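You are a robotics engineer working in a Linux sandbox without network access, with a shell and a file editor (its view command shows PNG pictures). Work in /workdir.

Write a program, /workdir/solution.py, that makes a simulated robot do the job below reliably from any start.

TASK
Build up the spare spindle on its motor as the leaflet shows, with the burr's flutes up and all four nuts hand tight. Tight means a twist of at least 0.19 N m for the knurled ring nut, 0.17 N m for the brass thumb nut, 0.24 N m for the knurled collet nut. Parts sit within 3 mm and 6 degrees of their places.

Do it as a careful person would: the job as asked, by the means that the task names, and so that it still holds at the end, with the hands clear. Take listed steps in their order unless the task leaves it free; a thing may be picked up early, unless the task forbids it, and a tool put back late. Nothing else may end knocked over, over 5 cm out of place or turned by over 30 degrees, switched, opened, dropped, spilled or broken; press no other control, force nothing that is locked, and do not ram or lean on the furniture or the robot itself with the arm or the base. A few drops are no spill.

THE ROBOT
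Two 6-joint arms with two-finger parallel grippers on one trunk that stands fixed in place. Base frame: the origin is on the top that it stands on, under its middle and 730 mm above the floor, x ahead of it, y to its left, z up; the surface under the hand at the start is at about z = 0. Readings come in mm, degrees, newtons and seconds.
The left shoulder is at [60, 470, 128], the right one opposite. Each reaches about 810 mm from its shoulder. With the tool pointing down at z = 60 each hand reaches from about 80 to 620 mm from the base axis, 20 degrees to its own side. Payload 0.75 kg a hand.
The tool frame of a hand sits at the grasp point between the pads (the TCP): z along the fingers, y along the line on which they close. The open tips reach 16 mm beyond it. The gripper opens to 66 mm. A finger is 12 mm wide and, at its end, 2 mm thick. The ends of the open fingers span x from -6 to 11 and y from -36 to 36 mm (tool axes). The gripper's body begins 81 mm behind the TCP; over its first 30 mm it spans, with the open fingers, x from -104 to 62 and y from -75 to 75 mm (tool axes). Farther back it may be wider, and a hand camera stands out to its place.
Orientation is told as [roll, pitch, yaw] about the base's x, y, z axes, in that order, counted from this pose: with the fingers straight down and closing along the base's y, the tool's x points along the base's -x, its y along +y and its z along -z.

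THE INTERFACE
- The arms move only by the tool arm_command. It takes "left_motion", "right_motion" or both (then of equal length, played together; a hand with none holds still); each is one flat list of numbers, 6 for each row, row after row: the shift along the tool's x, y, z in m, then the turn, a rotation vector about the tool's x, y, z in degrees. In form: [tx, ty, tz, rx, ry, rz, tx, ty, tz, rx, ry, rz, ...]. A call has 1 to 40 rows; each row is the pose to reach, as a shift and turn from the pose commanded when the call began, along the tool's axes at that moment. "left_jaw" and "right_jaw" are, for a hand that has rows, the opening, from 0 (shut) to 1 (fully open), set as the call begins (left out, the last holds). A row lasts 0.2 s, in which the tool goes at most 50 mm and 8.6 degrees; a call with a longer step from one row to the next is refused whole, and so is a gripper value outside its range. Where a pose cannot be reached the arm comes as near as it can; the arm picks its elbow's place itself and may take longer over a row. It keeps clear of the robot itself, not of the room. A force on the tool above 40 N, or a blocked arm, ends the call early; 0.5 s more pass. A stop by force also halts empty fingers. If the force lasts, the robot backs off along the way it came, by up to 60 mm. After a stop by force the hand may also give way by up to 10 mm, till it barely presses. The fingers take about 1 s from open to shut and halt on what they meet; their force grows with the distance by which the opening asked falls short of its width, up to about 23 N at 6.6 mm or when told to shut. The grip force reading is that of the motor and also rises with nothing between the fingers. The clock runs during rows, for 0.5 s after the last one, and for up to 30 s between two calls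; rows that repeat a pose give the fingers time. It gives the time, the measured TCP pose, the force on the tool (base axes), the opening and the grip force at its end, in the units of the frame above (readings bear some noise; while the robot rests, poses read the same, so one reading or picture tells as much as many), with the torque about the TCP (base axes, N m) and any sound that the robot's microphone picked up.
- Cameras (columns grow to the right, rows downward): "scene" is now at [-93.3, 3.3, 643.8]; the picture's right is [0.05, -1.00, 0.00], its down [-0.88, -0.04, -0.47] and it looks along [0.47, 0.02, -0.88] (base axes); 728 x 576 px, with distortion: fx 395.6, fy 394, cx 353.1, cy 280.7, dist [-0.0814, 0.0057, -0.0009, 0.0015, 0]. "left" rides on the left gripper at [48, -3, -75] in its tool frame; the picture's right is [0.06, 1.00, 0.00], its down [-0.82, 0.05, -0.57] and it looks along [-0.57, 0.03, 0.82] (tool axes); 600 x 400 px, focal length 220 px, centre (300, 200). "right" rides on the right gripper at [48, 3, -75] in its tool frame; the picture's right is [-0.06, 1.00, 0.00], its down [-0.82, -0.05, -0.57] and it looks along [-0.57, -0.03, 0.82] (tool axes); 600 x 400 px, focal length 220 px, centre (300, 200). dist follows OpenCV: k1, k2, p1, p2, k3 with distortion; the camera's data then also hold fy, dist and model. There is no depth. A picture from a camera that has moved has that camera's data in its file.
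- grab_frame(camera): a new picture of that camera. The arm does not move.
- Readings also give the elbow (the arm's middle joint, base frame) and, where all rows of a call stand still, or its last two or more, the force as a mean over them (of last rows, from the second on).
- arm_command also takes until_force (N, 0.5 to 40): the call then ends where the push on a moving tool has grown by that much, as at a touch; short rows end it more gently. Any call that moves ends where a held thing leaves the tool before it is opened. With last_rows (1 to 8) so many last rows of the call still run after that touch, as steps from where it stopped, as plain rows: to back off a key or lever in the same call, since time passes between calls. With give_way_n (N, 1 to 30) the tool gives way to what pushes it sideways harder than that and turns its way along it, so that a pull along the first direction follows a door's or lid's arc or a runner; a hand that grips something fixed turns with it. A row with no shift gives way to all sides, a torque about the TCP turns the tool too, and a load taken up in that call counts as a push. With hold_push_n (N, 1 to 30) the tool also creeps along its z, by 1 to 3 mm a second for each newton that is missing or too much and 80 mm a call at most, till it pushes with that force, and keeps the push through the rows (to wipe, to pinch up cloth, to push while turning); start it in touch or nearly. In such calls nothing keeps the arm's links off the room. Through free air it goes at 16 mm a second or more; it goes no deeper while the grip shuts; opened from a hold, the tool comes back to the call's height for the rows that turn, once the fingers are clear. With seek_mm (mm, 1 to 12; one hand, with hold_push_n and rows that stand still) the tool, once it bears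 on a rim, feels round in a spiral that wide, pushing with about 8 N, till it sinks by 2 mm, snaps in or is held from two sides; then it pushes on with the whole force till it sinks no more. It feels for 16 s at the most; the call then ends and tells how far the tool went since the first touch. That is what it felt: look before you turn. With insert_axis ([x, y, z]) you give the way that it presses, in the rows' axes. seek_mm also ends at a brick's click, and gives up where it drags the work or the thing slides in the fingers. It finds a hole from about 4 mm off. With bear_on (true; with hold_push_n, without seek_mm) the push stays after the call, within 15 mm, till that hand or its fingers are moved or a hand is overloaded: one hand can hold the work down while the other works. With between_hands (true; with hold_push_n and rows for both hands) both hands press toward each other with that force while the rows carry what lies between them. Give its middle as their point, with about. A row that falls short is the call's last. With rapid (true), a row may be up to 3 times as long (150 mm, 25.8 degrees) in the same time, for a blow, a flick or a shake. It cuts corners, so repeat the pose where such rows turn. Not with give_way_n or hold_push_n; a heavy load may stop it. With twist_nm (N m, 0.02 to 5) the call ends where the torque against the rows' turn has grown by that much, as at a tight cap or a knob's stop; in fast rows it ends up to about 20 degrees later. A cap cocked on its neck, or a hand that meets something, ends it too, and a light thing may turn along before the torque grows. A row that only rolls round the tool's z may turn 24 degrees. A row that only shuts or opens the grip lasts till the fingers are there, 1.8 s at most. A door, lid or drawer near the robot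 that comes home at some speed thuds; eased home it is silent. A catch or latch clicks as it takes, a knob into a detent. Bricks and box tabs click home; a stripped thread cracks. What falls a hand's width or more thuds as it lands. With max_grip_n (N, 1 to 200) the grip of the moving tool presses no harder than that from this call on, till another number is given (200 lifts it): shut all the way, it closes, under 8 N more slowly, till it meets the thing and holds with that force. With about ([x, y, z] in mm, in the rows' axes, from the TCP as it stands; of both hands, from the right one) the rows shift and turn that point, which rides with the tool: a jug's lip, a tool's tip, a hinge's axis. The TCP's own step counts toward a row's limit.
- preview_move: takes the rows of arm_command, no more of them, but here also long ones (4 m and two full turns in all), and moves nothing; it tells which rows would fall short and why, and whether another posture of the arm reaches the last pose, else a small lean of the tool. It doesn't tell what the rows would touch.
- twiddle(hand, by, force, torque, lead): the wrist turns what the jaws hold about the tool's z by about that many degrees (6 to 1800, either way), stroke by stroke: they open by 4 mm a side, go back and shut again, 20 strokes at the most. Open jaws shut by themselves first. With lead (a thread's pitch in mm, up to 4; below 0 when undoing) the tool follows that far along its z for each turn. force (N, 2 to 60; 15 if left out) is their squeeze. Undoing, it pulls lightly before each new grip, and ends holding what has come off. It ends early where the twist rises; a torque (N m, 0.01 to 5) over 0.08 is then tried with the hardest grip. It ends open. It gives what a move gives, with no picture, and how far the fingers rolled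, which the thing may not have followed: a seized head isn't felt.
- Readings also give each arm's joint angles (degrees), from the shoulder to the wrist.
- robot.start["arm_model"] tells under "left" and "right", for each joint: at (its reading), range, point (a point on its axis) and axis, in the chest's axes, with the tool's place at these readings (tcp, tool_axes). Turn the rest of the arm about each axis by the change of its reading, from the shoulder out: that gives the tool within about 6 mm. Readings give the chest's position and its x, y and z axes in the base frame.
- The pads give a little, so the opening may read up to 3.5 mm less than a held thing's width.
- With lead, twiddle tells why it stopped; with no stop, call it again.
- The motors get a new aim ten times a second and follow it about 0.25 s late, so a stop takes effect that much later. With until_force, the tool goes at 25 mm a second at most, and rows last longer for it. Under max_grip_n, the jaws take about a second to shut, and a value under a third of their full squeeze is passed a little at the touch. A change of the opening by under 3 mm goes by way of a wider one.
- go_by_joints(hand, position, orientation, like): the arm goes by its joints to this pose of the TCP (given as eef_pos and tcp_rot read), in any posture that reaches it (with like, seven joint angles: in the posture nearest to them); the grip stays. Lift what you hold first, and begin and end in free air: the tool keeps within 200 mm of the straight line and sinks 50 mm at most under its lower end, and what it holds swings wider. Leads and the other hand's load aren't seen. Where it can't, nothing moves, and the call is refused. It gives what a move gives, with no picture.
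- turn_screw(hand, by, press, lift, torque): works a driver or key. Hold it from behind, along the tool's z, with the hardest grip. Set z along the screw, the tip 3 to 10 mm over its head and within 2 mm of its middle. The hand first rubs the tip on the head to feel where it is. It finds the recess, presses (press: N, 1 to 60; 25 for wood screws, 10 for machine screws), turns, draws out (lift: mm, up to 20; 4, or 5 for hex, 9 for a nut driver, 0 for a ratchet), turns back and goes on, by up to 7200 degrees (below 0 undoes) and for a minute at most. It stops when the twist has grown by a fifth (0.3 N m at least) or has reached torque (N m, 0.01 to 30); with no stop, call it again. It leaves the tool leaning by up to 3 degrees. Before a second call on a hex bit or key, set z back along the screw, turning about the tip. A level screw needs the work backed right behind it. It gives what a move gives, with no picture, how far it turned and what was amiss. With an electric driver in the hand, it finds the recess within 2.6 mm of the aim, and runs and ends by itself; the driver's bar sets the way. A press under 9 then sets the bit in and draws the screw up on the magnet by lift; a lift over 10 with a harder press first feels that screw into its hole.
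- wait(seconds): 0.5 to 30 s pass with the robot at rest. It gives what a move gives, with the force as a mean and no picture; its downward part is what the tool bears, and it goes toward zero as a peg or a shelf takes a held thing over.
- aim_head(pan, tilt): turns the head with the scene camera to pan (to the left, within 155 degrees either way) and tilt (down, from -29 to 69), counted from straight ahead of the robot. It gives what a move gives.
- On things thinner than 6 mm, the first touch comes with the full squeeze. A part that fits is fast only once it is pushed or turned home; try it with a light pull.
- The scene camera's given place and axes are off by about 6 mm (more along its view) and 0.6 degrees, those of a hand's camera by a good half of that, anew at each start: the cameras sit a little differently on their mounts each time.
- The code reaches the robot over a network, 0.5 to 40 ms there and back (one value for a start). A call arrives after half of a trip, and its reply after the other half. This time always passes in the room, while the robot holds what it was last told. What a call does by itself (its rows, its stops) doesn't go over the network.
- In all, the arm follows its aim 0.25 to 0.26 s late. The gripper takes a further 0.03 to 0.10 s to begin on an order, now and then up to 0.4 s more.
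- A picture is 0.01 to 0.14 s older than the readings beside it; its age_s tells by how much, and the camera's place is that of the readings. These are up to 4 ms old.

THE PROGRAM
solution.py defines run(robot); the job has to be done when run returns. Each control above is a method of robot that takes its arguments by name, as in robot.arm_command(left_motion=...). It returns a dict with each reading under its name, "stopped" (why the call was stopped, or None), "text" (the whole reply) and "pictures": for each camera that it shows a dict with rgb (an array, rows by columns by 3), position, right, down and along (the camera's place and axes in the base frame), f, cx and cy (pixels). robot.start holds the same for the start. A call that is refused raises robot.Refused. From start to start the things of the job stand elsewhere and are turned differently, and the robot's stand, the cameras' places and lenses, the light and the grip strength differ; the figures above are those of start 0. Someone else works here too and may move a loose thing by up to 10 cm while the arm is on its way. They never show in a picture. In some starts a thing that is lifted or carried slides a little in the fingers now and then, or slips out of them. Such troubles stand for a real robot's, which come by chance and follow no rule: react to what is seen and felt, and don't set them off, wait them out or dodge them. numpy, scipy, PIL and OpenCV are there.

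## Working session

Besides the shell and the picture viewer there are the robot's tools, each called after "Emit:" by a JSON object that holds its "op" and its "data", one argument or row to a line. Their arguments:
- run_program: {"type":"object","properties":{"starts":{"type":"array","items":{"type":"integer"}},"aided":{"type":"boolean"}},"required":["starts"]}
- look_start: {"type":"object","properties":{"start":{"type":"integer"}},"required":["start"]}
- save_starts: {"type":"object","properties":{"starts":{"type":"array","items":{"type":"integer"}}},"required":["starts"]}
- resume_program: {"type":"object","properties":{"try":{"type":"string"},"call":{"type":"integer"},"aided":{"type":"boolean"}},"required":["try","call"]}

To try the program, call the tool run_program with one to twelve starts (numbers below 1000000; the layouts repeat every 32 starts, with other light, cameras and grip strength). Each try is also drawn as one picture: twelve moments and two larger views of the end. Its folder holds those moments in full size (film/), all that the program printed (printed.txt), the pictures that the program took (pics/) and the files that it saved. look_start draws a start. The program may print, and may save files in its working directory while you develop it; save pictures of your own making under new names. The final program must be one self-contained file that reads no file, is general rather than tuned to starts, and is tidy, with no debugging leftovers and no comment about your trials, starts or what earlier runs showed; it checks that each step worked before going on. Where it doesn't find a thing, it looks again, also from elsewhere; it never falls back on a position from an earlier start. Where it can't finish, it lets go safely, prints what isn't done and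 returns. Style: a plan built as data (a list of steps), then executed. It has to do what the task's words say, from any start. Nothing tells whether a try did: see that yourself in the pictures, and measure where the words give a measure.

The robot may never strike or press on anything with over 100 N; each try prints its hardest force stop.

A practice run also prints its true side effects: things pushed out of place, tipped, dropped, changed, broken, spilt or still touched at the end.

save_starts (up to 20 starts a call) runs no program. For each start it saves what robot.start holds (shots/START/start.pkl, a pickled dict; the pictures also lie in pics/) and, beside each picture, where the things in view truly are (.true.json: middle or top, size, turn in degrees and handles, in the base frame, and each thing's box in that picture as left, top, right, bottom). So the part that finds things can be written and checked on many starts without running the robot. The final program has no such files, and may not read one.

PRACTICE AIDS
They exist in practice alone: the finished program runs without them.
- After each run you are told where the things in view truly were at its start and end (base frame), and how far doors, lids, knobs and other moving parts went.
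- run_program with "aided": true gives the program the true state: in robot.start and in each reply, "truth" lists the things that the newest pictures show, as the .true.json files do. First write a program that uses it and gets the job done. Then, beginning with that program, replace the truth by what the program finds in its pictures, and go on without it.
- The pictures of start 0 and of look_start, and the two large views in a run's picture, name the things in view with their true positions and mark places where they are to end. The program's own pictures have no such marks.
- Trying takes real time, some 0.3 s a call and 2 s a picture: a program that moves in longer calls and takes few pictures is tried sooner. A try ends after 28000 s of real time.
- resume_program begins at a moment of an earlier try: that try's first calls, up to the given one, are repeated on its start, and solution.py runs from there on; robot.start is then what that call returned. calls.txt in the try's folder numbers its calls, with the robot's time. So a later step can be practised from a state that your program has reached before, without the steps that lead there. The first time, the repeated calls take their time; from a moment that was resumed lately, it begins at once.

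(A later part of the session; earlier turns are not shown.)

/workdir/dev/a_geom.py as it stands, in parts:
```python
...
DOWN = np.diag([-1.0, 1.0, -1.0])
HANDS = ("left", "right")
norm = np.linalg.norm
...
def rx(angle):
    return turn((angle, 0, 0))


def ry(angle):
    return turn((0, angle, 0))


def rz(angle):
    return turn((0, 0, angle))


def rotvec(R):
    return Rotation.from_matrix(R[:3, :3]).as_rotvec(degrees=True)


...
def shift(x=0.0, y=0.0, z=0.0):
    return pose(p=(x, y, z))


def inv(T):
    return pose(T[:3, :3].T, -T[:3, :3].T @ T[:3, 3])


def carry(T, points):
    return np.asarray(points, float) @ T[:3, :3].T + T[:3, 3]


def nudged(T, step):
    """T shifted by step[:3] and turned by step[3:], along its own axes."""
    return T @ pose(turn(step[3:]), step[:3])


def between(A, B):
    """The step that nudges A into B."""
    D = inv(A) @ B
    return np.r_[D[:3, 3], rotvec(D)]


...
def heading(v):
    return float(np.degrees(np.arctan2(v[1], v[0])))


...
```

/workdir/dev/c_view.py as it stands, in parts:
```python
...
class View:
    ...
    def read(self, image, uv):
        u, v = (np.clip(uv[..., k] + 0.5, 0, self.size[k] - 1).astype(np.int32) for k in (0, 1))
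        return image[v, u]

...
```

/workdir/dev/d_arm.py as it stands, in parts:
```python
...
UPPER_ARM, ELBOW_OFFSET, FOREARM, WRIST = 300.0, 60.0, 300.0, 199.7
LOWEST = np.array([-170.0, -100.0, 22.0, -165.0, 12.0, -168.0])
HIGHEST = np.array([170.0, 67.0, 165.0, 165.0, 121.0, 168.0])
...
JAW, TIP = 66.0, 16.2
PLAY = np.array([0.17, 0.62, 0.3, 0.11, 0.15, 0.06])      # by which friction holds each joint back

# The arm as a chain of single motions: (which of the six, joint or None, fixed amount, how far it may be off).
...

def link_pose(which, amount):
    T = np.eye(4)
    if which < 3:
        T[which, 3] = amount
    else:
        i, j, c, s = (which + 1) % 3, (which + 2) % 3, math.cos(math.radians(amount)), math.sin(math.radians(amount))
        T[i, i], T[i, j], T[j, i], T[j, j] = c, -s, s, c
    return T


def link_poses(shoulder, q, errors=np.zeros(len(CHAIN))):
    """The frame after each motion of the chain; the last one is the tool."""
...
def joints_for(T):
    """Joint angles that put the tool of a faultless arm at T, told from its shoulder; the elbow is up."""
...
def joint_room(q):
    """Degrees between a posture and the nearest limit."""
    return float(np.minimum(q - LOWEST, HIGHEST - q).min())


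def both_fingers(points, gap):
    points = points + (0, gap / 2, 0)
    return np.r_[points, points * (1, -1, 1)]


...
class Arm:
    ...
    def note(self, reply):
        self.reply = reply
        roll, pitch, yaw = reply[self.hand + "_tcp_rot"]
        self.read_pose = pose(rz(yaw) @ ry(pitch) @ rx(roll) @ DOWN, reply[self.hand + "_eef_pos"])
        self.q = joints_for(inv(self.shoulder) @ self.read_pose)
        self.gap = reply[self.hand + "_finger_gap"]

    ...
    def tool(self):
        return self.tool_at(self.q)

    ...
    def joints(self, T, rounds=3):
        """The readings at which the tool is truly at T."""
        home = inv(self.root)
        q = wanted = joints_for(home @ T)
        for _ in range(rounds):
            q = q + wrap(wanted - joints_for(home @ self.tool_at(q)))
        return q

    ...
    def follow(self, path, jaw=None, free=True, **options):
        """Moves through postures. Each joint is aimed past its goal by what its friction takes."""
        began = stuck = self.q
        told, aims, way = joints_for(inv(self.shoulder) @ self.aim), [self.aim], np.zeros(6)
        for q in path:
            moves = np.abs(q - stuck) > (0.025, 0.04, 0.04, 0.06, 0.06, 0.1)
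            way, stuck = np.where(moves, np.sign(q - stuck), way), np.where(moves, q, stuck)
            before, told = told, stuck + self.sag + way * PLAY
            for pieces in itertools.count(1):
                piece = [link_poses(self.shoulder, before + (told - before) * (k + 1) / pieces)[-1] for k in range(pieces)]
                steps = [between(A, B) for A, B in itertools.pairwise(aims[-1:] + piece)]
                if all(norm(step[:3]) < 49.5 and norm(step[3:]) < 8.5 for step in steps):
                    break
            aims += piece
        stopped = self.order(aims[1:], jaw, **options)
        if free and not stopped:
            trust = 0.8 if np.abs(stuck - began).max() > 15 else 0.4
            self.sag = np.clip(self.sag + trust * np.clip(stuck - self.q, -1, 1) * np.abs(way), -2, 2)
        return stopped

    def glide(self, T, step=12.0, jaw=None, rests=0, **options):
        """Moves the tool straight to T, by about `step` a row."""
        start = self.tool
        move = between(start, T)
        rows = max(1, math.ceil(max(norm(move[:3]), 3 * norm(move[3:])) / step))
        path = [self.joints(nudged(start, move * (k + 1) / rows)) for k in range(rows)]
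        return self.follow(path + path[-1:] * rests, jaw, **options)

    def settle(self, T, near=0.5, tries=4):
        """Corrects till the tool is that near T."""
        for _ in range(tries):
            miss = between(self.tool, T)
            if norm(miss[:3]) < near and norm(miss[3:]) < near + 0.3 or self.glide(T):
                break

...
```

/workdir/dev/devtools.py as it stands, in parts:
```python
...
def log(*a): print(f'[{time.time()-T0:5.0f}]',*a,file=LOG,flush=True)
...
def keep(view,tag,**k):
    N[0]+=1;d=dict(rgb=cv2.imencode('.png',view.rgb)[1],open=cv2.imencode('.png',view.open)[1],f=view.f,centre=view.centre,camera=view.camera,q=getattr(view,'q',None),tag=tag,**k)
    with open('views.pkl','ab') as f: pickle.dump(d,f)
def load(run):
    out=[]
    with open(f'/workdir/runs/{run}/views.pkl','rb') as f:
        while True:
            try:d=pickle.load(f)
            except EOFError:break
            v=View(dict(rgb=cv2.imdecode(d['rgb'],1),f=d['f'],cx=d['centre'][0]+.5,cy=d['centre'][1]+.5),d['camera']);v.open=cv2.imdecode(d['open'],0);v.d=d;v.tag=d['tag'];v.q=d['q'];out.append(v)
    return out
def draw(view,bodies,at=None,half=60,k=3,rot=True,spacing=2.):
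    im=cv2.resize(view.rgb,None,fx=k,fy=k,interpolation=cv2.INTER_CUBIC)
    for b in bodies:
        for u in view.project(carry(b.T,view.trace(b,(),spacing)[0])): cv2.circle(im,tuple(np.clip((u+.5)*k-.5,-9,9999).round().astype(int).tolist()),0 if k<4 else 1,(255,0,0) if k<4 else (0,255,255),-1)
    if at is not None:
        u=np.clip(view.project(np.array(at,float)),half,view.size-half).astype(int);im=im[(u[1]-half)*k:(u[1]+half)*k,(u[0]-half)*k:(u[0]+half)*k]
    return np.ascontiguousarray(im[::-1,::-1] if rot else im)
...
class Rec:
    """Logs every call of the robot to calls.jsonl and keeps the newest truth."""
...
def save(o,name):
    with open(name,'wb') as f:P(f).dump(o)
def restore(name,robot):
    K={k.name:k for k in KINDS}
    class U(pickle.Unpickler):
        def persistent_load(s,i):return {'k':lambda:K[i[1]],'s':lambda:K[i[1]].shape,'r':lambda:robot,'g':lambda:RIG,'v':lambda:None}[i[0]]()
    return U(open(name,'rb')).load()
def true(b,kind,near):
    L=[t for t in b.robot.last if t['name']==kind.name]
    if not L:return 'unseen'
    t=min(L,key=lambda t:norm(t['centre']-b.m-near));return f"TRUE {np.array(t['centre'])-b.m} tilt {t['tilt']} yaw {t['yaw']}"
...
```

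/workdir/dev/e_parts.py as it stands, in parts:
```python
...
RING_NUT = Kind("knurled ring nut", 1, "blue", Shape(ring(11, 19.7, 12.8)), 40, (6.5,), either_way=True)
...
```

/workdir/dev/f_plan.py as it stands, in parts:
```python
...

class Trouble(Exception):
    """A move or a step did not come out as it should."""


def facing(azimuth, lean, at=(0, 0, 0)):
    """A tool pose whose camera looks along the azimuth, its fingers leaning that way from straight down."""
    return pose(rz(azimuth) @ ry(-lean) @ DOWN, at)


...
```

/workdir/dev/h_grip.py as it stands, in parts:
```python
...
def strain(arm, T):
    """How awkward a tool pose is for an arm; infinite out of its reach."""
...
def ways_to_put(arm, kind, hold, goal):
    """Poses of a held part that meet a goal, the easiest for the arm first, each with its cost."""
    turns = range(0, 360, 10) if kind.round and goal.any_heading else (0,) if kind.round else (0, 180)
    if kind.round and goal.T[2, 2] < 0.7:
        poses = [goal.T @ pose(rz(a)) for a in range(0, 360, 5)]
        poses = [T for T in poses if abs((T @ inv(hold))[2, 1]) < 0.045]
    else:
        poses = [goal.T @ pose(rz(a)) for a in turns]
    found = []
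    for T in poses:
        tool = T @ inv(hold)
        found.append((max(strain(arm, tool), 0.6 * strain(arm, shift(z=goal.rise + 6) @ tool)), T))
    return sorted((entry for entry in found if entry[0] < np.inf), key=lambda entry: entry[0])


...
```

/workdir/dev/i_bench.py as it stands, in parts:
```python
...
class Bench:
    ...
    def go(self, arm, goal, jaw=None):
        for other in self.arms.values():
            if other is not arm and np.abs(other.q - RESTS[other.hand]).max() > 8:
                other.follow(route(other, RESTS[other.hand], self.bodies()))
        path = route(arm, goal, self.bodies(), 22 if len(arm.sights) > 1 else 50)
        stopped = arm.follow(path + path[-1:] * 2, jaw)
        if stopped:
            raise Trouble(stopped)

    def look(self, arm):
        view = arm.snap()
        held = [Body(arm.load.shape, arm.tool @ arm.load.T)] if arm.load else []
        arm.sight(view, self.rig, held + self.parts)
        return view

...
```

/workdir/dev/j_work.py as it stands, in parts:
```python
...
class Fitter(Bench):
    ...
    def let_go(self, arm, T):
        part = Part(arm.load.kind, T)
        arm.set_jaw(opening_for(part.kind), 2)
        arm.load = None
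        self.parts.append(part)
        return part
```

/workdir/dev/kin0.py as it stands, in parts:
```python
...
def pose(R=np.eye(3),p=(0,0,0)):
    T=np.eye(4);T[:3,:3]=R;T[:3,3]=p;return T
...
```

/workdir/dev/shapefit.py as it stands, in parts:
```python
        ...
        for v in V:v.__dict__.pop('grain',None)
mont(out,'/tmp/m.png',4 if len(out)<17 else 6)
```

```bash
cd /workdir; export OPENBLAS_NUM_THREADS=1; cat > dev/resid.py <<'E'
import sys,os;sys.path.insert(0,'/workdir/dev');os.chdir('/tmp')
from devtools import *
def rp(d,h):
    r,p,y=d[h+'_tcp_rot'];return pose(rz(y)@ry(p)@rx(r)@DOWN,d[h+'_eef_pos'])
def table(run,s):
    st=pickle.load(open(f'/workdir/shots/{s}/start.pkl','rb'));aim={h:rp(st,h) for h in HANDS};out=[]
    for l in open(f'/workdir/runs/{run}/calls.jsonl'):
        d=json.loads(l)
        for h in HANDS:
            if d['call']=='arm_command' and h+'_motion' in d['args']:
                rows=np.array(d['args'][h+'_motion']).reshape(-1,6)*(1e3,1e3,1e3,1,1,1);A=[aim[h]]+[nudged(aim[h],r) for r in rows];R=rp(d,h)
                J=lambda T:joints_for(inv(pose(p=SHOULDERS[h]))@T)
                if d['stopped']:
                    pts=[nudged(a,t*between(a,b)) for a,b in itertools.pairwise(A) for t in np.linspace(0,1,21)]
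                    aim[h]=min(pts,key=lambda T:norm(T[:3,3]-R[:3,3])) if "row's line" in d['stopped'] else R
                else: aim[h]=A[-1]
                rests=sum(norm(r-rows[-1])<1e-6 for r in rows)-1
                out.append(dict(n=d['n'],h=h,rows=len(rows),rests=rests,stop=bool(d['stopped']),move=A[-1][:3,3]-A[0][:3,3],dp=R[:3,3]-aim[h][:3,3],dr=rotvec(R@inv(aim[h])),dq=J(R)-J(aim[h]),q=J(R),mq=J(A[-1])-J(A[0]),F=np.array(d[h+'_wrist_force'])))
    return out
if __name__=='__main__':
    np.set_printoptions(precision=1)
    for o in table(sys.argv[1],sys.argv[2])[int(sys.argv[3]):int(sys.argv[4])]:print(o['n'],o['h'][0],o['rows'],o['rests'],'S'*o['stop'],o['move'].round(),'dp',o['dp'],'dr',o['dr'],'dq',o['dq'])
E
python dev/resid.py 011_start1 1 8 62
```

```text
17 r 13 2  [-76. 303. -30.] dp [ 0.1 -4.  -0.3] dr [-0.1 -0.3 -0.2] dq [-0.  -0.8  1.  -0.3 -0.3  0.2]
19 r 10 2  [-97. -64. -84.] dp [ 1.6  0.1 -1.3] dr [-0.2 -0.5 -0.1] dq [ 0.   0.2  0.1 -0.5 -0.1  0.3]
21 r 14 2  [ 133. -114.    2.] dp [1.2 1.9 0.4] dr [ 0.6 -0.3  0.3] dq [-0.   0.  -0.1  0.2 -0.4 -0.4]
23 r 9 2  [113. 111.  -5.] dp [-1.3 -3.3  0.4] dr [ 0.3  0.1 -0.4] dq [-0.3 -0.7  0.9  0.3 -0.3  0. ]
25 r 8 2  [ -5. 116.   1.] dp [ 0.1 -4.2  0.3] dr [-0.3  0.2 -0.4] dq [-0.3 -0.4  0.5 -0.1  0.3  0.2]
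27 r 14 0  [ -68. -352.  117.] dp [ 0.6 -0.5 -0.9] dr [ 0.9 -0.1  0.2] dq [-1.3 -0.1  0.3  1.  -0.4 -1.3]
28 l 25 2  [-103. -502. -182.] dp [  0.4  -0.5 -12.8] dr [ 1.6 -0.3 -0.1] dq [-0.1  1.8 -0.9  0.5  0.6 -0.1]
30 l 3 0  [  4.  -5. -49.] dp [ 0.6 -1.5  5.4] dr [-0.2 -0.6  0. ] dq [-0.2 -0.2 -0.7  0.6  0.6 -0.4]
31 l 2 0  [ 0. -2. -8.] dp [ 0.8 -0.8  3.4] dr [ 0.2 -0.6  0. ] dq [-0.2  0.  -0.7  0.7  0.8 -0.4]
32 l 1 0  [ 0. -2. 13.] dp [  0.2   0.6 -10.2] dr [ 1.2 -0.4 -0.2] dq [-0.2  1.3 -0.5  0.6  0.3 -0.2]
33 l 1 0  [ 0. -2.  5.] dp [ -0.2   3.3 -14.5] dr [ 1.8 -0.2 -0.2] dq [-0.2  1.4  0.2  0.6  0.2 -0.1]
34 l 2 1  [0. 0. 0.] dp [  0.5   2.4 -12.6] dr [ 1.7 -0.1 -0.3] dq [-0.   1.4 -0.3  0.4  0.5  0.1]
35 l 5 0  [-1.  0. 45.] dp [  1.2   2.6 -17.1] dr [ 1.8 -0.1  0.2] dq [ 0.   1.5  0.5  0.4 -0.2 -0.3]
36 l 32 2  [ 80. 135.  41.] dp [ 1.5 -1.1  4.7] dr [-0.5 -0.3  0.2] dq [ 0.1 -0.3 -0.5  0.1  0.2 -0.2]
38 l 4 0  [  1.   1. -15.] dp [ 1.1 -0.7  4.5] dr [-0.5 -0.1 -0. ] dq [ 0.1 -0.3 -0.4 -0.1  0.3  0.2]
39 l 1 0  [ 0. -0. -1.] dp [ 1.3 -0.7  4.7] dr [-0.5 -0.2 -0.1] dq [ 0.1 -0.3 -0.4 -0.   0.3  0.2]
40 l 5 0 S [  1.   1. -19.] dp [-0.2 -1.4  0.1] dr [-0.5 -0.4  0.1] dq [-0.1 -0.2  0.3  0.1 -0.7 -0.1]
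42 l 2 1  [0. 0. 0.] dp [-0.9  0.6  0.5] dr [ 0.  -0.1 -0. ] dq [-0.1 -0.2  0.2  0.1 -0.  -0.1]
43 l 7 2  [ 7.  2. 53.] dp [-0.5  0.2 -8.5] dr [1.4 0.3 0.1] dq [-0.2  1.1  0.   0.4  0.2 -0.4]
45 l 21 0  [ 27. 350. 110.] dp [-0.3  0.   0.6] dr [-0.9 -0.2 -0.1] dq [ 0.9 -0.3  0.1 -0.9 -0.2  0.8]
46 l 4 0  [-18.  22.  -0.] dp [ 0.4 -1.1  0.7] dr [-0.8 -0.1 -0.2] dq [ 0.6 -0.  -0.1 -0.8 -0.1  0.5]
47 r 15 2  [  91.  263. -204.] dp [-0.   2.1  3.9] dr [ 0.5 -0.  -0.1] dq [ 0.1 -0.3 -0.4  0.4  0.4 -0.1]
49 r 4 0  [ 15.   1. -36.] dp [-1.   2.1  4.2] dr [ 0.5 -0.   0.1] dq [ 0.2 -0.5 -0.1  0.6  0.2 -0.3]
50 r 3 0  [ 6.  5. -5.] dp [-4.5 -0.5 -0.2] dr [-0.1  0.5  0.3] dq [ 0.3 -0.4  0.4  0.6  0.3 -0.4]
51 r 1 0  [2. 1. 9.] dp [-4.3 -2.1 -8.4] dr [-0.8  1.2  0. ] dq [ 0.1  0.8  0.4  0.7  0.  -0.4]
52 r 2 1  [0. 0. 0.] dp [-4.1 -1.9 -7.9] dr [-0.8  1.2  0. ] dq [ 0.1  0.8  0.3  0.7  0.2 -0.4]
53 r 5 0  [-1. -0. 46.] dp [-2.4 -2.3 -9.4] dr [-0.8  1.  -0. ] dq [-0.1  0.9  0.6  0.3 -0.2 -0.2]
54 r 19 2  [-184.  169.   55.] dp [-0.5  0.   2.5] dr [ 0.3 -0.2 -0.3] dq [ 0.1 -0.3 -0.  -0.2  0.1  0.4]
56 r 2 0  [  1.  -1. -10.] dp [-0.9  0.3  2.4] dr [ 0.3 -0.3  0.1] dq [ 0.2 -0.3  0.1 -0.3 -0.1  0.3]
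57 r 1 0  [-3.  2.  1.] dp [ 0.9 -2.  -0.6] dr [-0.4 -0.3 -0.1] dq [ 0.  -0.1  0.3 -0.4  0.2  0.1]
58 r 1 0  [ 1. -0. 11.] dp [ -0.7  -1.6 -11.6] dr [-1.8 -0.1  0.1] dq [ 0.2  1.3  0.2 -0.3  0.4  0.1]
59 r 1 0  [ 1. -1. -1.] dp [ -1.2  -0.5 -10.6] dr [-1.7  0.1  0. ] dq [ 0.2  1.4 -0.2  0.   0.6 -0. ]
60 r 5 0  [  0.   1. -29.] dp [0.  0.4 4.5] dr [ 0.1 -0.4 -0.1] dq [ 0.2 -0.2 -0.5 -0.3  0.7  0.2]
62 r 2 1  [0. 0. 0.] dp [-0.4  0.3  2.2] dr [ 0.2 -0.2  0. ] dq [ 0.1 -0.2 -0.1 -0.2  0.1  0.1]
63 r 7 2  [-14.  -4.  58.] dp [  1.3  -1.1 -12.8] dr [-1.8 -0.3 -0.3] dq [ 0.   1.4  0.4 -0.5  0.2  0.4]
65 r 18 0  [  86. -434.  107.] dp [ 1.1 -0.2 -0.9] dr [0.5 0.3 0.1] dq [-0.8  0.3  0.   0.6 -0.1 -0.8]
66 l 23 2  [ 155. -113. -204.] dp [-2.5 -0.1  2.1] dr [-0.5  0.2  0.4] dq [ 0.1 -0.6  0.4 -0.6  0.1 -0. ]
68 l 4 0  [-10.  27. -34.] dp [ 0.1 -4.1  4.4] dr [-0.9 -0.3  0.1] dq [-0.2 -0.6 -0.4 -0.7  0.2  0.2]
69 l 3 0  [-2.  5. -8.] dp [ 0.6 -4.   3.8] dr [-1.1 -0.3 -0.2] dq [-0.2 -0.6 -0.3 -0.7 -0.   0.5]
70 l 2 1  [0. 0. 0.] dp [ 0.6 -3.8  3.7] dr [-1.  -0.4  0. ] dq [-0.1 -0.6 -0.3 -0.7  0.   0.3]
71 l 5 0  [ 3. -4. 54.] dp [-3.7  0.2 -8.9] dr [0.1 1.3 0.3] dq [ 0.   1.   0.6 -0.6 -0.4 -0. ]
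72 l 21 0  [-148. -291.  194.] dp [ -0.5   0.4 -13.1] dr [1.9 0.4 0.4] dq [-0.3  0.9  0.9  0.5  0.2 -0.6]
73 l 9 2  [-42. -19. -13.] dp [-0.5 -2.4 -9.3] dr [ 1.5  0.3 -0. ] dq [-0.2  1.3 -0.3  0.3  0.5 -0.2]
75 l 2 0  [-3.  1. -9.] dp [-1.  -1.8 -8.3] dr [ 1.7  0.2 -0.2] dq [-0.3  1.3 -0.5  0.3  1.  -0.1]
76 l 1 0  [ 1. -0. -1.] dp [ 0.1 -1.  -9. ] dr [ 1.4 -0.   0.1] dq [-0.2  1.   0.2  0.6  0.2 -0.4]
77 l 1 0  [-0. -4. -6.] dp [ 0.2  3.5 -3.2] dr [ 0.5 -0.3  0.3] dq [-0.1 -0.4  1.   0.6 -0.2 -0.4]
78 l 1 0  [-0. -1.  0.] dp [-0.2  3.8 -2.8] dr [ 0.5 -0.2  0.1] dq [-0.1 -0.5  1.   0.5 -0.1 -0.3]
79 l 33 0 S [   3.    3. -133.] dp [-1.3  0.6 -0. ] dr [-0.1 -0.1  0.2] dq [-0.3 -0.2  0.3  0.5 -0.1 -0.8]
81 l 2 1  [0. 0. 0.] dp [-0.9  0.7  0.1] dr [-0.  -0.2  0.2] dq [-0.3 -0.2  0.3  0.8 -0.1 -1. ]
82 l 7 2  [-12.  18.  51.] dp [ 0.7  2.2 -8.1] dr [ 1.2 -0.   0.2] dq [-0.   0.6  0.5  0.6  0.  -0.4]
84 l 30 0  [132. 250. -65.] dp [-0.3 -2.6 -2. ] dr [-0.1  0.6  0.1] dq [-0.   0.7 -0.4 -0.6  0.1  0.1]
85 l 8 2  [-30.  70. -42.] dp [-0.6 -2.4 -0.8] dr [-0.4  0.5 -0.1] dq [-0.1  0.3 -0.3 -0.6  0.1  0.4]
87 l 4 0  [ -8.  24. -42.] dp [ 0.8 -4.   2.7] dr [-1.  -0.6 -0.1] dq [-0.3 -0.8 -0.2 -0.6 -0.2  0.2]
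88 l 3 0  [-1.  5. -7.] dp [ 1.1 -4.5  2.5] dr [-1.2 -0.5 -0. ] dq [-0.2 -0.8 -0.2 -0.7 -0.2  0.4]
```

```bash
cd /workdir; export OPENBLAS_NUM_THREADS=1; cat > /tmp/t.py <<'E'
import sys,os;sys.path.insert(0,'/workdir/dev');os.chdir('/tmp')
from resid import *
def table2(run,s):
    st=pickle.load(open(f'/workdir/shots/{s}/start.pkl','rb'));aim={h:rp(st,h) for h in HANDS};out=[];last=dict(aim);bad={h:0 for h in HANDS}
    for l in open(f'/workdir/runs/{run}/calls.jsonl'):
        d=json.loads(l)
        for h in HANDS:
            if d['call']=='arm_command' and h+'_motion' in d['args']:
                rows=np.array(d['args'][h+'_motion']).reshape(-1,6)*(1e3,1e3,1e3,1,1,1);A=[aim[h]]+[nudged(aim[h],r) for r in rows];R=rp(d,h)
                J=lambda T:joints_for(inv(pose(p=SHOULDERS[h]))@T)
                if d['stopped']:
                    pts=[nudged(a,t*between(a,b)) for a,b in itertools.pairwise(A) for t in np.linspace(0,1,21)]
                    aim[h]=min(pts,key=lambda T:norm(T[:3,3]-R[:3,3])) if "row's line" in d['stopped'] else R
                else: aim[h]=A[-1]
                if any('out of reach' in e or 'leant' in e for e in d['extra']) or d['stopped'] and 'asked' not in d['stopped']:return out
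                Q=np.array([J(a) for a in A]);mv=np.zeros(6)
                for j in range(6):
                    dd=np.diff(Q[:,j]);k=len(dd)-1;t=0
                    while k>=0 and (abs(dd[k])<.02 or t*dd[k]>=0):t+=dd[k];k-=1
                    mv[j]=t
                rests=sum(norm(r-rows[-1])<1e-6 for r in rows)-1
                if not d['stopped']:out.append(dict(run=run,h=h,n=d['n'],rests=rests,mv=mv,moved=J(R)-J(last[h]),dq=J(R)-J(aim[h]),q=J(R),T=R,gap=d[h+'_finger_gap']))
                last[h]=R
    return out
D=[]
for run,s in [('011_start0',0),('011_start1',1),('011_start8',8),('011_start27',27),('010_start0',0),('010_start8',8),('010_start27',27),('009_start34',34),('008_start32',32),('008_start34',34)]:
    try:D+=table2(run,s)
    except Exception as e:print(run,e)
pickle.dump(D,open('/tmp/D.pkl','wb'));print(len(D))
import matplotlib
E
python /tmp/t.py 2>&1 | tail -3
cat > /tmp/t2.py <<'E'
import sys,os;sys.path.insert(0,'/workdir/dev');os.chdir('/tmp')
from resid import *
D=pickle.load(open('/tmp/D.pkl','rb'))
ims=[]
for j in range(6):
    im=np.full((360,420,3),255,np.uint8);cv2.line(im,(0,180),(420,180),(0,0,0));[cv2.line(im,(0,180+k*80),(420,180+k*80),(200,200,200)) for k in(-2,-1,1,2)]
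    for o in D:
        if abs(o['mv'][j])<(1,3,2,1.5,1.5,1.5)[j]:continue
        F=link_poses(np.eye(4),o['q']);w=F[-4][:3,3];r=norm(w[:2])
        x=r if j!=2 else r-norm(F[12][:2,3])+150
        if j in(3,4,5):x=o['q'][4]*4
        if r<150:continue
        cv2.circle(im,(int(x*.7),int(180-o['dq'][j]*80)),2,(255,0,0) if o['mv'][j]>0 else (0,0,255),-1 if o['h']=='left' else 1)
    cv2.putText(im,f'j{j+1}',(5,20),0,.6,(0,0,0));ims.append(im)
cv2.imwrite('/tmp/m.png',np.vstack([np.hstack(ims[:3]),np.hstack(ims[3:])])[:,:,::-1])
E
python /tmp/t2.py
```

```text
  File "/tmp/t.py", line 30, in <module>
    import matplotlib
ModuleNotFoundError: No module named 'matplotlib'
```

View /tmp/m.png

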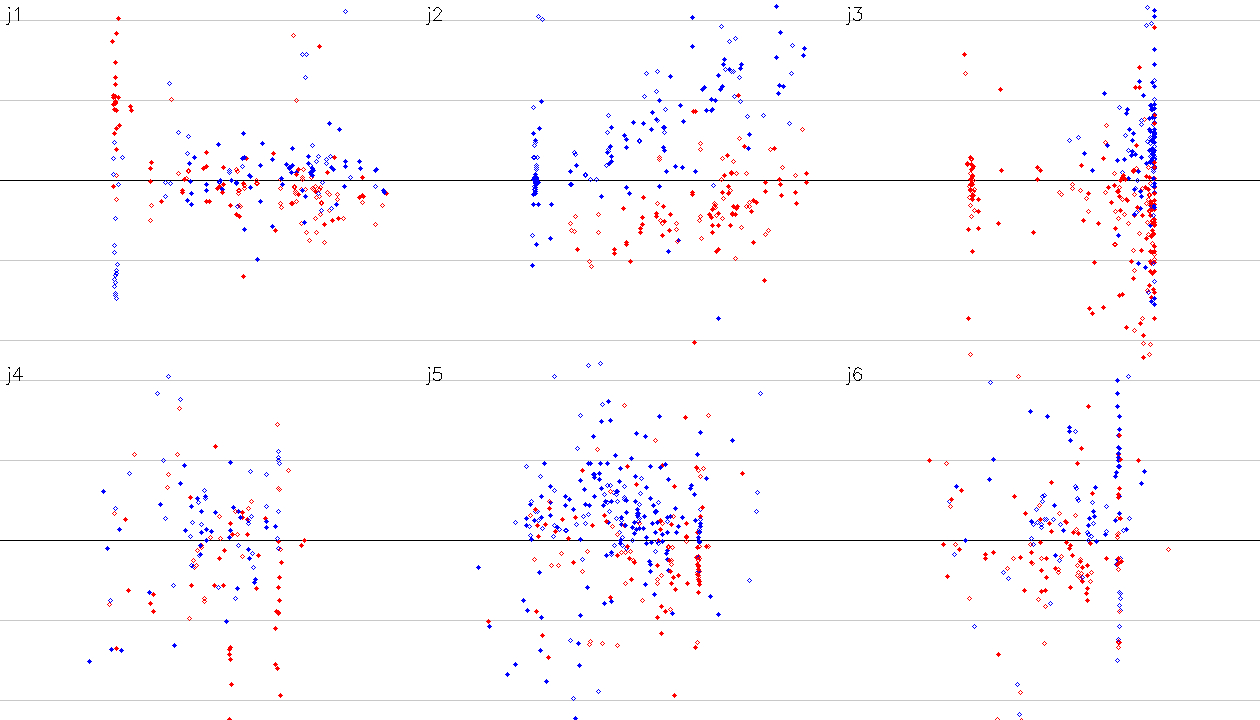

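```bash
cd /workdir/dev; python - <<'E'
import re
s=open('d_arm.py').read()
s=s.replace('''PLAY = np.array([0.17, 0.62, 0.3, 0.11, 0.15, 0.06])      # by which friction holds each joint back
''','''PLAY = np.array([0.15, 0.62, 0.3, 0.11, 0.15, 0.06])      # by which friction holds each joint back
LEEWAY = np.array([4.0, 3.0, 7.0, 8.0, 4.0, 6.0])         # from these working limits to the joints' ends
''')
s=s.replace('''def both_fingers(points, gap):''','''def wrist_reach(q):
    lift, bend = np.radians(q[1:3])
    return UPPER_ARM * math.sin(lift) + ELBOW_OFFSET * math.cos(lift) + FOREARM * math.sin(lift + bend)


def droop(q):
    """By how much the arm's own weight draws the joints past their aim."""
    return np.array([0, 0.003 * (wrist_reach(q) - 270), 0, 0, 0.15, 0])


def both_fingers(points, gap):''')
s=s.replace('''            before, told = told, stuck + self.sag + way * PLAY
''','''            before, told = told, np.clip(stuck - droop(stuck) + self.sag + way * PLAY, LOWEST - LEEWAY, HIGHEST + LEEWAY)
''')
s=s.replace('''        if free and not stopped:
            trust = 0.8 if np.abs(stuck - began).max() > 15 else 0.4
            self.sag = np.clip(self.sag + trust * np.clip(stuck - self.q, -1, 1) * np.abs(way), -2, 2)
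''','''        if free and not stopped and wrist_reach(stuck) > 200:
            trust = 0.6 if np.abs(stuck - began).max() > 15 else 0.4
            self.sag = np.clip(self.sag + trust * np.clip(stuck - self.q, -0.8, 0.8) * np.abs(way), -1.2, 1.2)
''')
s=s.replace('''        return self.follow(path + path[-1:] * rests, jaw, **options)
''','''        if joint_room(path[-1]) < -3:
            raise Trouble(f"the {self.hand} arm cannot reach there")
        return self.follow(path + path[-1:] * rests, jaw, **options)
''')
s=s.replace('''def link_pose(which, amount):''','''class Trouble(Exception):
    """A move or a step did not come out as it should."""


def link_pose(which, amount):''')
open('d_arm.py','w').write(s)
s=open('f_plan.py').read()
s=s.replace('''class Trouble(Exception):
    """A move or a step did not come out as it should."""


''','')
open('f_plan.py','w').write(s)
s=open('i_bench.py').read()
s=s.replace('''        stopped = arm.follow(path + path[-1:] * 2, jaw)''','''        arm.sag *= 0.4
        stopped = arm.follow(path + path[-1:] * 2, jaw)''')
open('i_bench.py','w').write(s)
s=open('h_grip.py').read()
s=s.replace("max(strain(arm, tool), 0.6 * strain(arm, shift(z=goal.rise + 6) @ tool))","max(strain(arm, tool), 0.8 * strain(arm, shift(z=goal.rise + 16) @ tool))")
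open('h_grip.py','w').write(s)
open('devtools.py','a').write('''
def begin(robot,run,call):
    robot=Rec(robot);robot.n=call;b=restore(f'/workdir/runs/{run}/state{call}.pkl',robot);robot.last=getattr(b,'last',[]);return robot,b
def mark(b):
    b.last=b.robot.last;save(b,f'state{b.robot.n}.pkl');log('== state',b.robot.n,'t',b.arms['left'].reply['time'],b.arms['right'].reply['time'])
''')
E
cat > ../solution.py <<'E'
import sys;sys.path.insert(0,'/workdir/dev')
from devtools import *
def run(robot):
    robot,b=begin(robot,'011_start1',171)
    for a in b.arms.values():a.sag*=0
    arm=b.arms['right'];part=b.let_go(arm,shift(z=164.5));part.fitted=True
    arm.glide(arm.tool@shift(z=-4),10,free=False)
    arm.glide(facing(80,25,(0,-65,215)),8,free=False)
    arm=b.arms['left'];az=heading(-arm.root[:3,3])
    b.go(arm,arm.joints(facing(az,0,(0,0,245))),JAW)
    v=b.look(arm);keep(v,'a');log(true(b,RING_NUT,part.middle),arm.q)
    T=facing(az,0,(0,0,165+1.5+TIP))
    arm.glide(shift(z=8)@T,6,jaw=52);arm.glide(T,3);arm.settle(T,.6,3);log(between(T,arm.tool),arm.q)
    mark(b)
    for k in range(3):
        r=robot.twiddle(hand='left',by=360,lead=1.5,force=10);arm.note(r);log(arm.tool[:3,3],arm.q,arm.gap,r['left_wrist_force'],r['left_wrist_torque'],r['time'],r['stopped'])
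        v=b.look(arm);keep(v,'t');log(true(b,RING_NUT,part.middle))
    mark(b)
E
```

```text
(no output)
```

Emit:
{"op": "resume_program", "data": {
  "try": "011_start1",
  "call": 171,
  "aided": true
}}

```text
start 1: the program ran to its end; ended at 280 s after 19 calls; force stops 0; side effects: none; picture: runs/012_start1/film.png
truly, at the start (base frame, mm): steel dowel middle [136.0, -78.0, 27.0], turned 6.0 degrees; steel dowel middle [343.0, -168.0, 15.0], turned 131.0 degrees; end shield middle [374.0, 355.0, 18.0], turned 79.0 degrees; ball bearing middle [273.0, 408.0, 6.0], turned 73.0 degrees; ball bearing middle [29.0, 247.0, 6.0], turned -31.0 degrees; brass spacer middle [295.0, 223.0, 20.0], turned -62.0 degrees; nose housing middle [185.0, 181.0, 50.0], turned -12.0 degrees; dust ring middle [238.0, -216.0, 17.0], turned 77.0 degrees; spring collet middle [105.0, -288.0, 26.0], turned -154.0 degrees; gold trimming burr middle [285.0, -260.0, 43.0], turned -90.0 degrees; knurled ring nut middle [156.0, -238.0, 18.0], turned 24.0 degrees; brass thumb nut middle [229.0, -331.0, 8.0], turned 84.0 degrees; brass thumb nut middle [283.0, -301.0, 20.0], turned -143.0 degrees; knurled collet nut middle [107.0, -176.0, 24.0], turned -152.0 degrees; spindle motor middle [190.0, 30.0, 114.0], turned -90.0 degrees; spindle leaflet middle [471.0, -202.0, 133.0], turned -91.0 degrees
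truly, at the end (base frame, mm): steel dowel middle [218.0, 58.0, 97.0], turned -76.0 degrees; steel dowel middle [162.0, 2.0, 97.0], turned 123.0 degrees; end shield middle [190.0, 30.0, 105.0], turned -90.0 degrees; ball bearing middle [273.0, 408.0, 6.0], turned 73.0 degrees; ball bearing middle [29.0, 247.0, 6.0], turned -31.0 degrees; brass spacer middle [295.0, 223.0, 20.0], turned -62.0 degrees; nose housing middle [185.0, 181.0, 50.0], turned -12.0 degrees; dust ring middle [238.0, -216.0, 17.0], turned 77.0 degrees; spring collet middle [105.0, -288.0, 26.0], turned -154.0 degrees; gold trimming burr middle [285.0, -260.0, 43.0], turned -90.0 degrees; knurled ring nut middle [156.0, -238.0, 18.0], turned 24.0 degrees; brass thumb nut middle [229.0, -331.0, 8.0], turned 84.0 degrees; brass thumb nut middle [283.0, -301.0, 20.0], turned -143.0 degrees; knurled collet nut middle [107.0, -176.0, 24.0], turned -152.0 degrees; spindle leaflet middle [471.0, -202.0, 133.0], turned -91.0 degrees; yellow tray middle [370.0, -755.0, 27.0], turned -90.0 degrees
```

View /workdir/runs/012_start1/film.png

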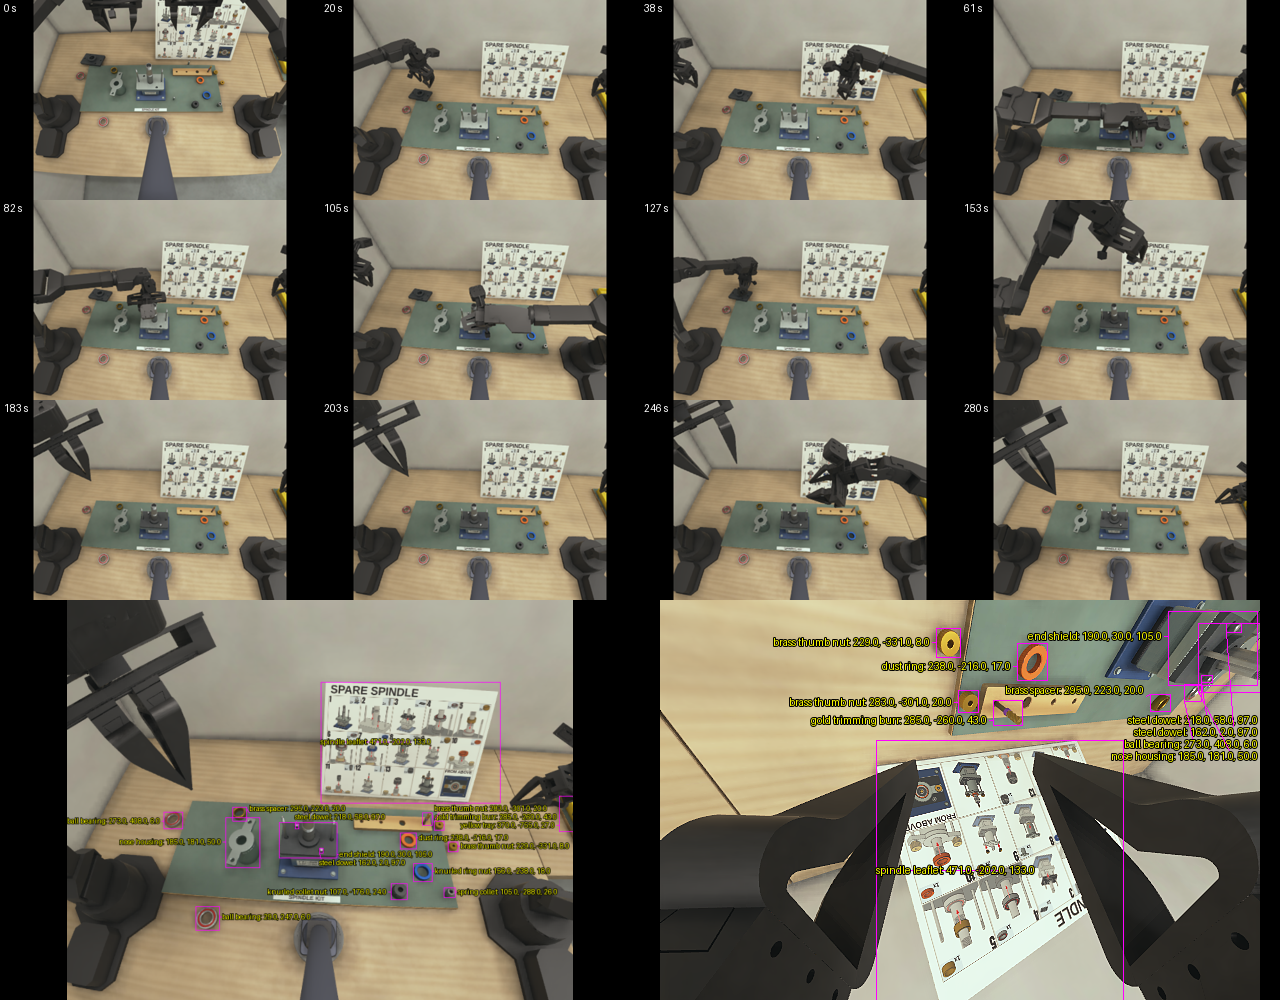

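```bash
cd /workdir/runs/012_start1; cut -c1-330 log.txt; head -3 calls.txt; tail -22 calls.txt | head -5; wc -l calls.txt; cat printed.txt
```

```text
[  262]   # 176 arm_command left hand out of reach, approached as far as the arm can: row 1 (row 1: joint 5 at its end (1 is at the shoulder); short by 32.0 mm and 5.0 degrees)
[  265] TRUE [ -34. -268.   18.] tilt 0 yaw 24.0 [-67.4    1.97  37.23 -25.75 125.73  59.39]
[  267]   # 178 arm_command left hand out of reach, approached as far as the arm can: row 1 (row 1: joint 5 at its end (1 is at the shoulder); short by 25.0 mm and 6.0 degrees)
[  273]   # 180 arm_command left hand out of reach, approached as far as the arm can: row 4 (row 4: joint 5 at its end (1 is at the shoulder); short by 39.0 mm and 7.0 degrees)
[  282]   # 182 arm_command left hand out of reach, approached as far as the arm can: row 3 (row 3: joint 5 at its end (1 is at the shoulder); short by 31.0 mm and 5.0 degrees)
[  283]   # 183 arm_command left hand out of reach, approached as far as the arm can: row 1 (row 1: joint 5 at its end (1 is at the shoulder); short by 38.0 mm and 5.0 degrees)
[  284]   # 184 arm_command left hand out of reach, approached as far as the arm can: row 1 (row 1: joint 5 at its end (1 is at the shoulder); short by 39.0 mm and 6.0 degrees)
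[  284] [ 124.96 -101.72 -291.28    8.37  -22.07   54.64] [-81.53   9.63  26.05 -19.36 125.78  36.74]
[  284] == state 184 t 270.3 249.8
[  289]   # 185 twiddle fingers rolled: 0.0 | strokes: 0 | stopped: the jaws are shut, and hold nothing
[  289] [-130.49   93.24  473.24] [-81.09   9.31  26.97 -20.05 125.21  36.79] 0.0 [-0.2, -2.0, 1.7] [0.01, -0.05, 0.03] 275.3 the jaws are shut, and hold nothing
[  292] TRUE [ -34. -268.   18.] tilt 0 yaw 24.0
[  293]   # 187 twiddle fingers rolled: 0.0 | strokes: 0 | stopped: the jaws are shut, and hold nothing
[  293] [-130.56   93.2   473.56] [-81.13   9.22  27.05 -19.94 125.15  36.82] 0.0 [-0.5, -1.6, 1.8] [-0.01, -0.05, 0.04] 277.6 the jaws are shut, and hold nothing
[  295] TRUE [ -34. -268.   18.] tilt 0 yaw 24.0
[  297]   # 189 twiddle fingers rolled: 0.0 | strokes: 0 | stopped: the jaws are shut, and hold nothing
[  297] [-130.65   93.4   473.93] [-81.14   9.3   26.82 -19.97 125.29  36.75] 0.0 [-1.1, -2.2, 0.9] [0.04, -0.03, 0.0] 279.8 the jaws are shut, and hold nothing
[  299] TRUE [ -34. -268.   18.] tilt 0 yaw 24.0
[  299] == state 190 t 279.8 249.8
1 1.2 s aim_head
2 1.2 s grab_frame
3 4.8 s arm_command
169 234.7 s grab_frame
170 235.9 s arm_command
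171 235.9 s grab_frame
172 237.5 s arm_command
173 238.8 s arm_command
190 calls.txt
```

```bash
cd /workdir/runs; paste <(awk '{printf "%s %s %.1f\n",$1,$4,$2-p;p=$2}' 011_start1/calls.txt) <(awk '{printf "%.1f\n",$2-p;p=$2}' 012_start1/calls.txt) | sed -n '70,112p' | awk '{printf "%s:%s %s/%s  ", $1,substr($2,1,3),$3,$4}'; echo; python - <<'E'
import json,numpy as np
for l in open('/workdir/runs/011_start1/calls.jsonl'):
    d=json.loads(l)
    if d['n'] in(83,84,85):
        r=np.array(d['args'].get('left_motion',[0]*6)).reshape(-1,6);print(d['n'],len(r),r[-1],d['stopped'],np.linalg.norm(r[:,3:],axis=1).max())
E
```

```text
70:arm 1.3/1.3  71:arm 1.5/1.6  72:arm 5.3/5.2  73:arm 2.3/2.3  74:gra 0.0/0.0  75:arm 1.1/1.1  76:arm 0.8/0.7  77:arm 0.8/0.8  78:arm 0.7/0.7  79:arm 7.7/2.9  80:gra 0.2/0.1  81:arm 1.4/1.8  82:arm 1.9/1.9  83:gra 0.0/0.1  84:arm 8.0/3.2  85:arm 2.1/1.3  86:gra 0.0/0.0  87:arm 1.5/1.5  88:arm 1.1/1.1  89:arm 0.8/0.7  90:arm 1.3/1.7  91:arm 1.5/1.4  92:arm 5.0/3.6  93:arm 2.5/0.7  94:gra 0.0/0.0  95:arm 1.0/1.1  96:arm 0.8/0.7  97:arm 6.5/0.9  98:gra 0.1/0.1  99:arm 1.4/2.0  100:arm 1.9/0.7  101:gra 0.0/0.0  102:arm 5.6/2.1  103:gra 0.0/0.0  104:arm 1.4/1.4  105:arm 1.1/1.1  106:arm 0.7/0.7  107:arm 1.3/1.6  108:arm 1.6/1.5  109:arm 4.1/0.9  110:gra 0.0/0.0  111:arm 1.1/1.1  112:arm 0.7/0.7  
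83 1 [0 0 0 0 0 0] None 0.0
84 30 [ 1.8601000e-01  2.1912000e-01 -3.9600000e-02 -6.5449800e+01
  9.4280200e+00 -1.3150758e+02] None 147.1964927524321
85 8 [ -0.0442    0.03893   0.06475  -7.37001  -6.73524 -24.93055] None 26.855405946665563
```

```bash
cd /workdir; export OPENBLAS_NUM_THREADS=1; cat mont.py | head -20; cat > /tmp/t.py <<'E'
import sys,os;sys.path.insert(0,'/workdir/dev');os.chdir('/tmp')
from devtools import *
ims=[]
for run in ['011_start0','011_start8','011_start27','010_start0']:
    V=[v for v in load(run) if v.tag=='hand' and v.d['bodies'][0][0]=='steel dowel']
    for v in [V[0],V[1],V[len(V)//2+1],V[-1]]:
        T=v.d['bodies'][0][1];ims.append(draw(v,[],carry(T,(0,0,15)),40,4))
cv2.imwrite('/tmp/m.png',np.vstack([np.hstack(ims[i:i+4]) for i in range(0,16,4)])[:,:,::-1])
E
python /tmp/t.py
```

```text
import sys
from PIL import Image
def mont(files,out,cols=2,scale=1.0,rot=False):
    ims=[Image.open(f).convert('RGB') if isinstance(f,str) else Image.fromarray(f) for f in files]
    if rot: ims=[i.rotate(180) for i in ims]
    ims=[i.resize((int(i.width*scale),int(i.height*scale)),Image.LANCZOS) for i in ims]
    w=max(i.width for i in ims);h=max(i.height for i in ims)
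    rows=(len(ims)+cols-1)//cols
    M=Image.new('RGB',(w*cols,h*rows))
    for k,i in enumerate(ims): M.paste(i,((k%cols)*w,(k//cols)*h))
    M.save(out)
if __name__=='__main__':
    mont(sys.argv[4:],'/tmp/m.png',int(sys.argv[1]),float(sys.argv[2]),sys.argv[3]=='1')
```

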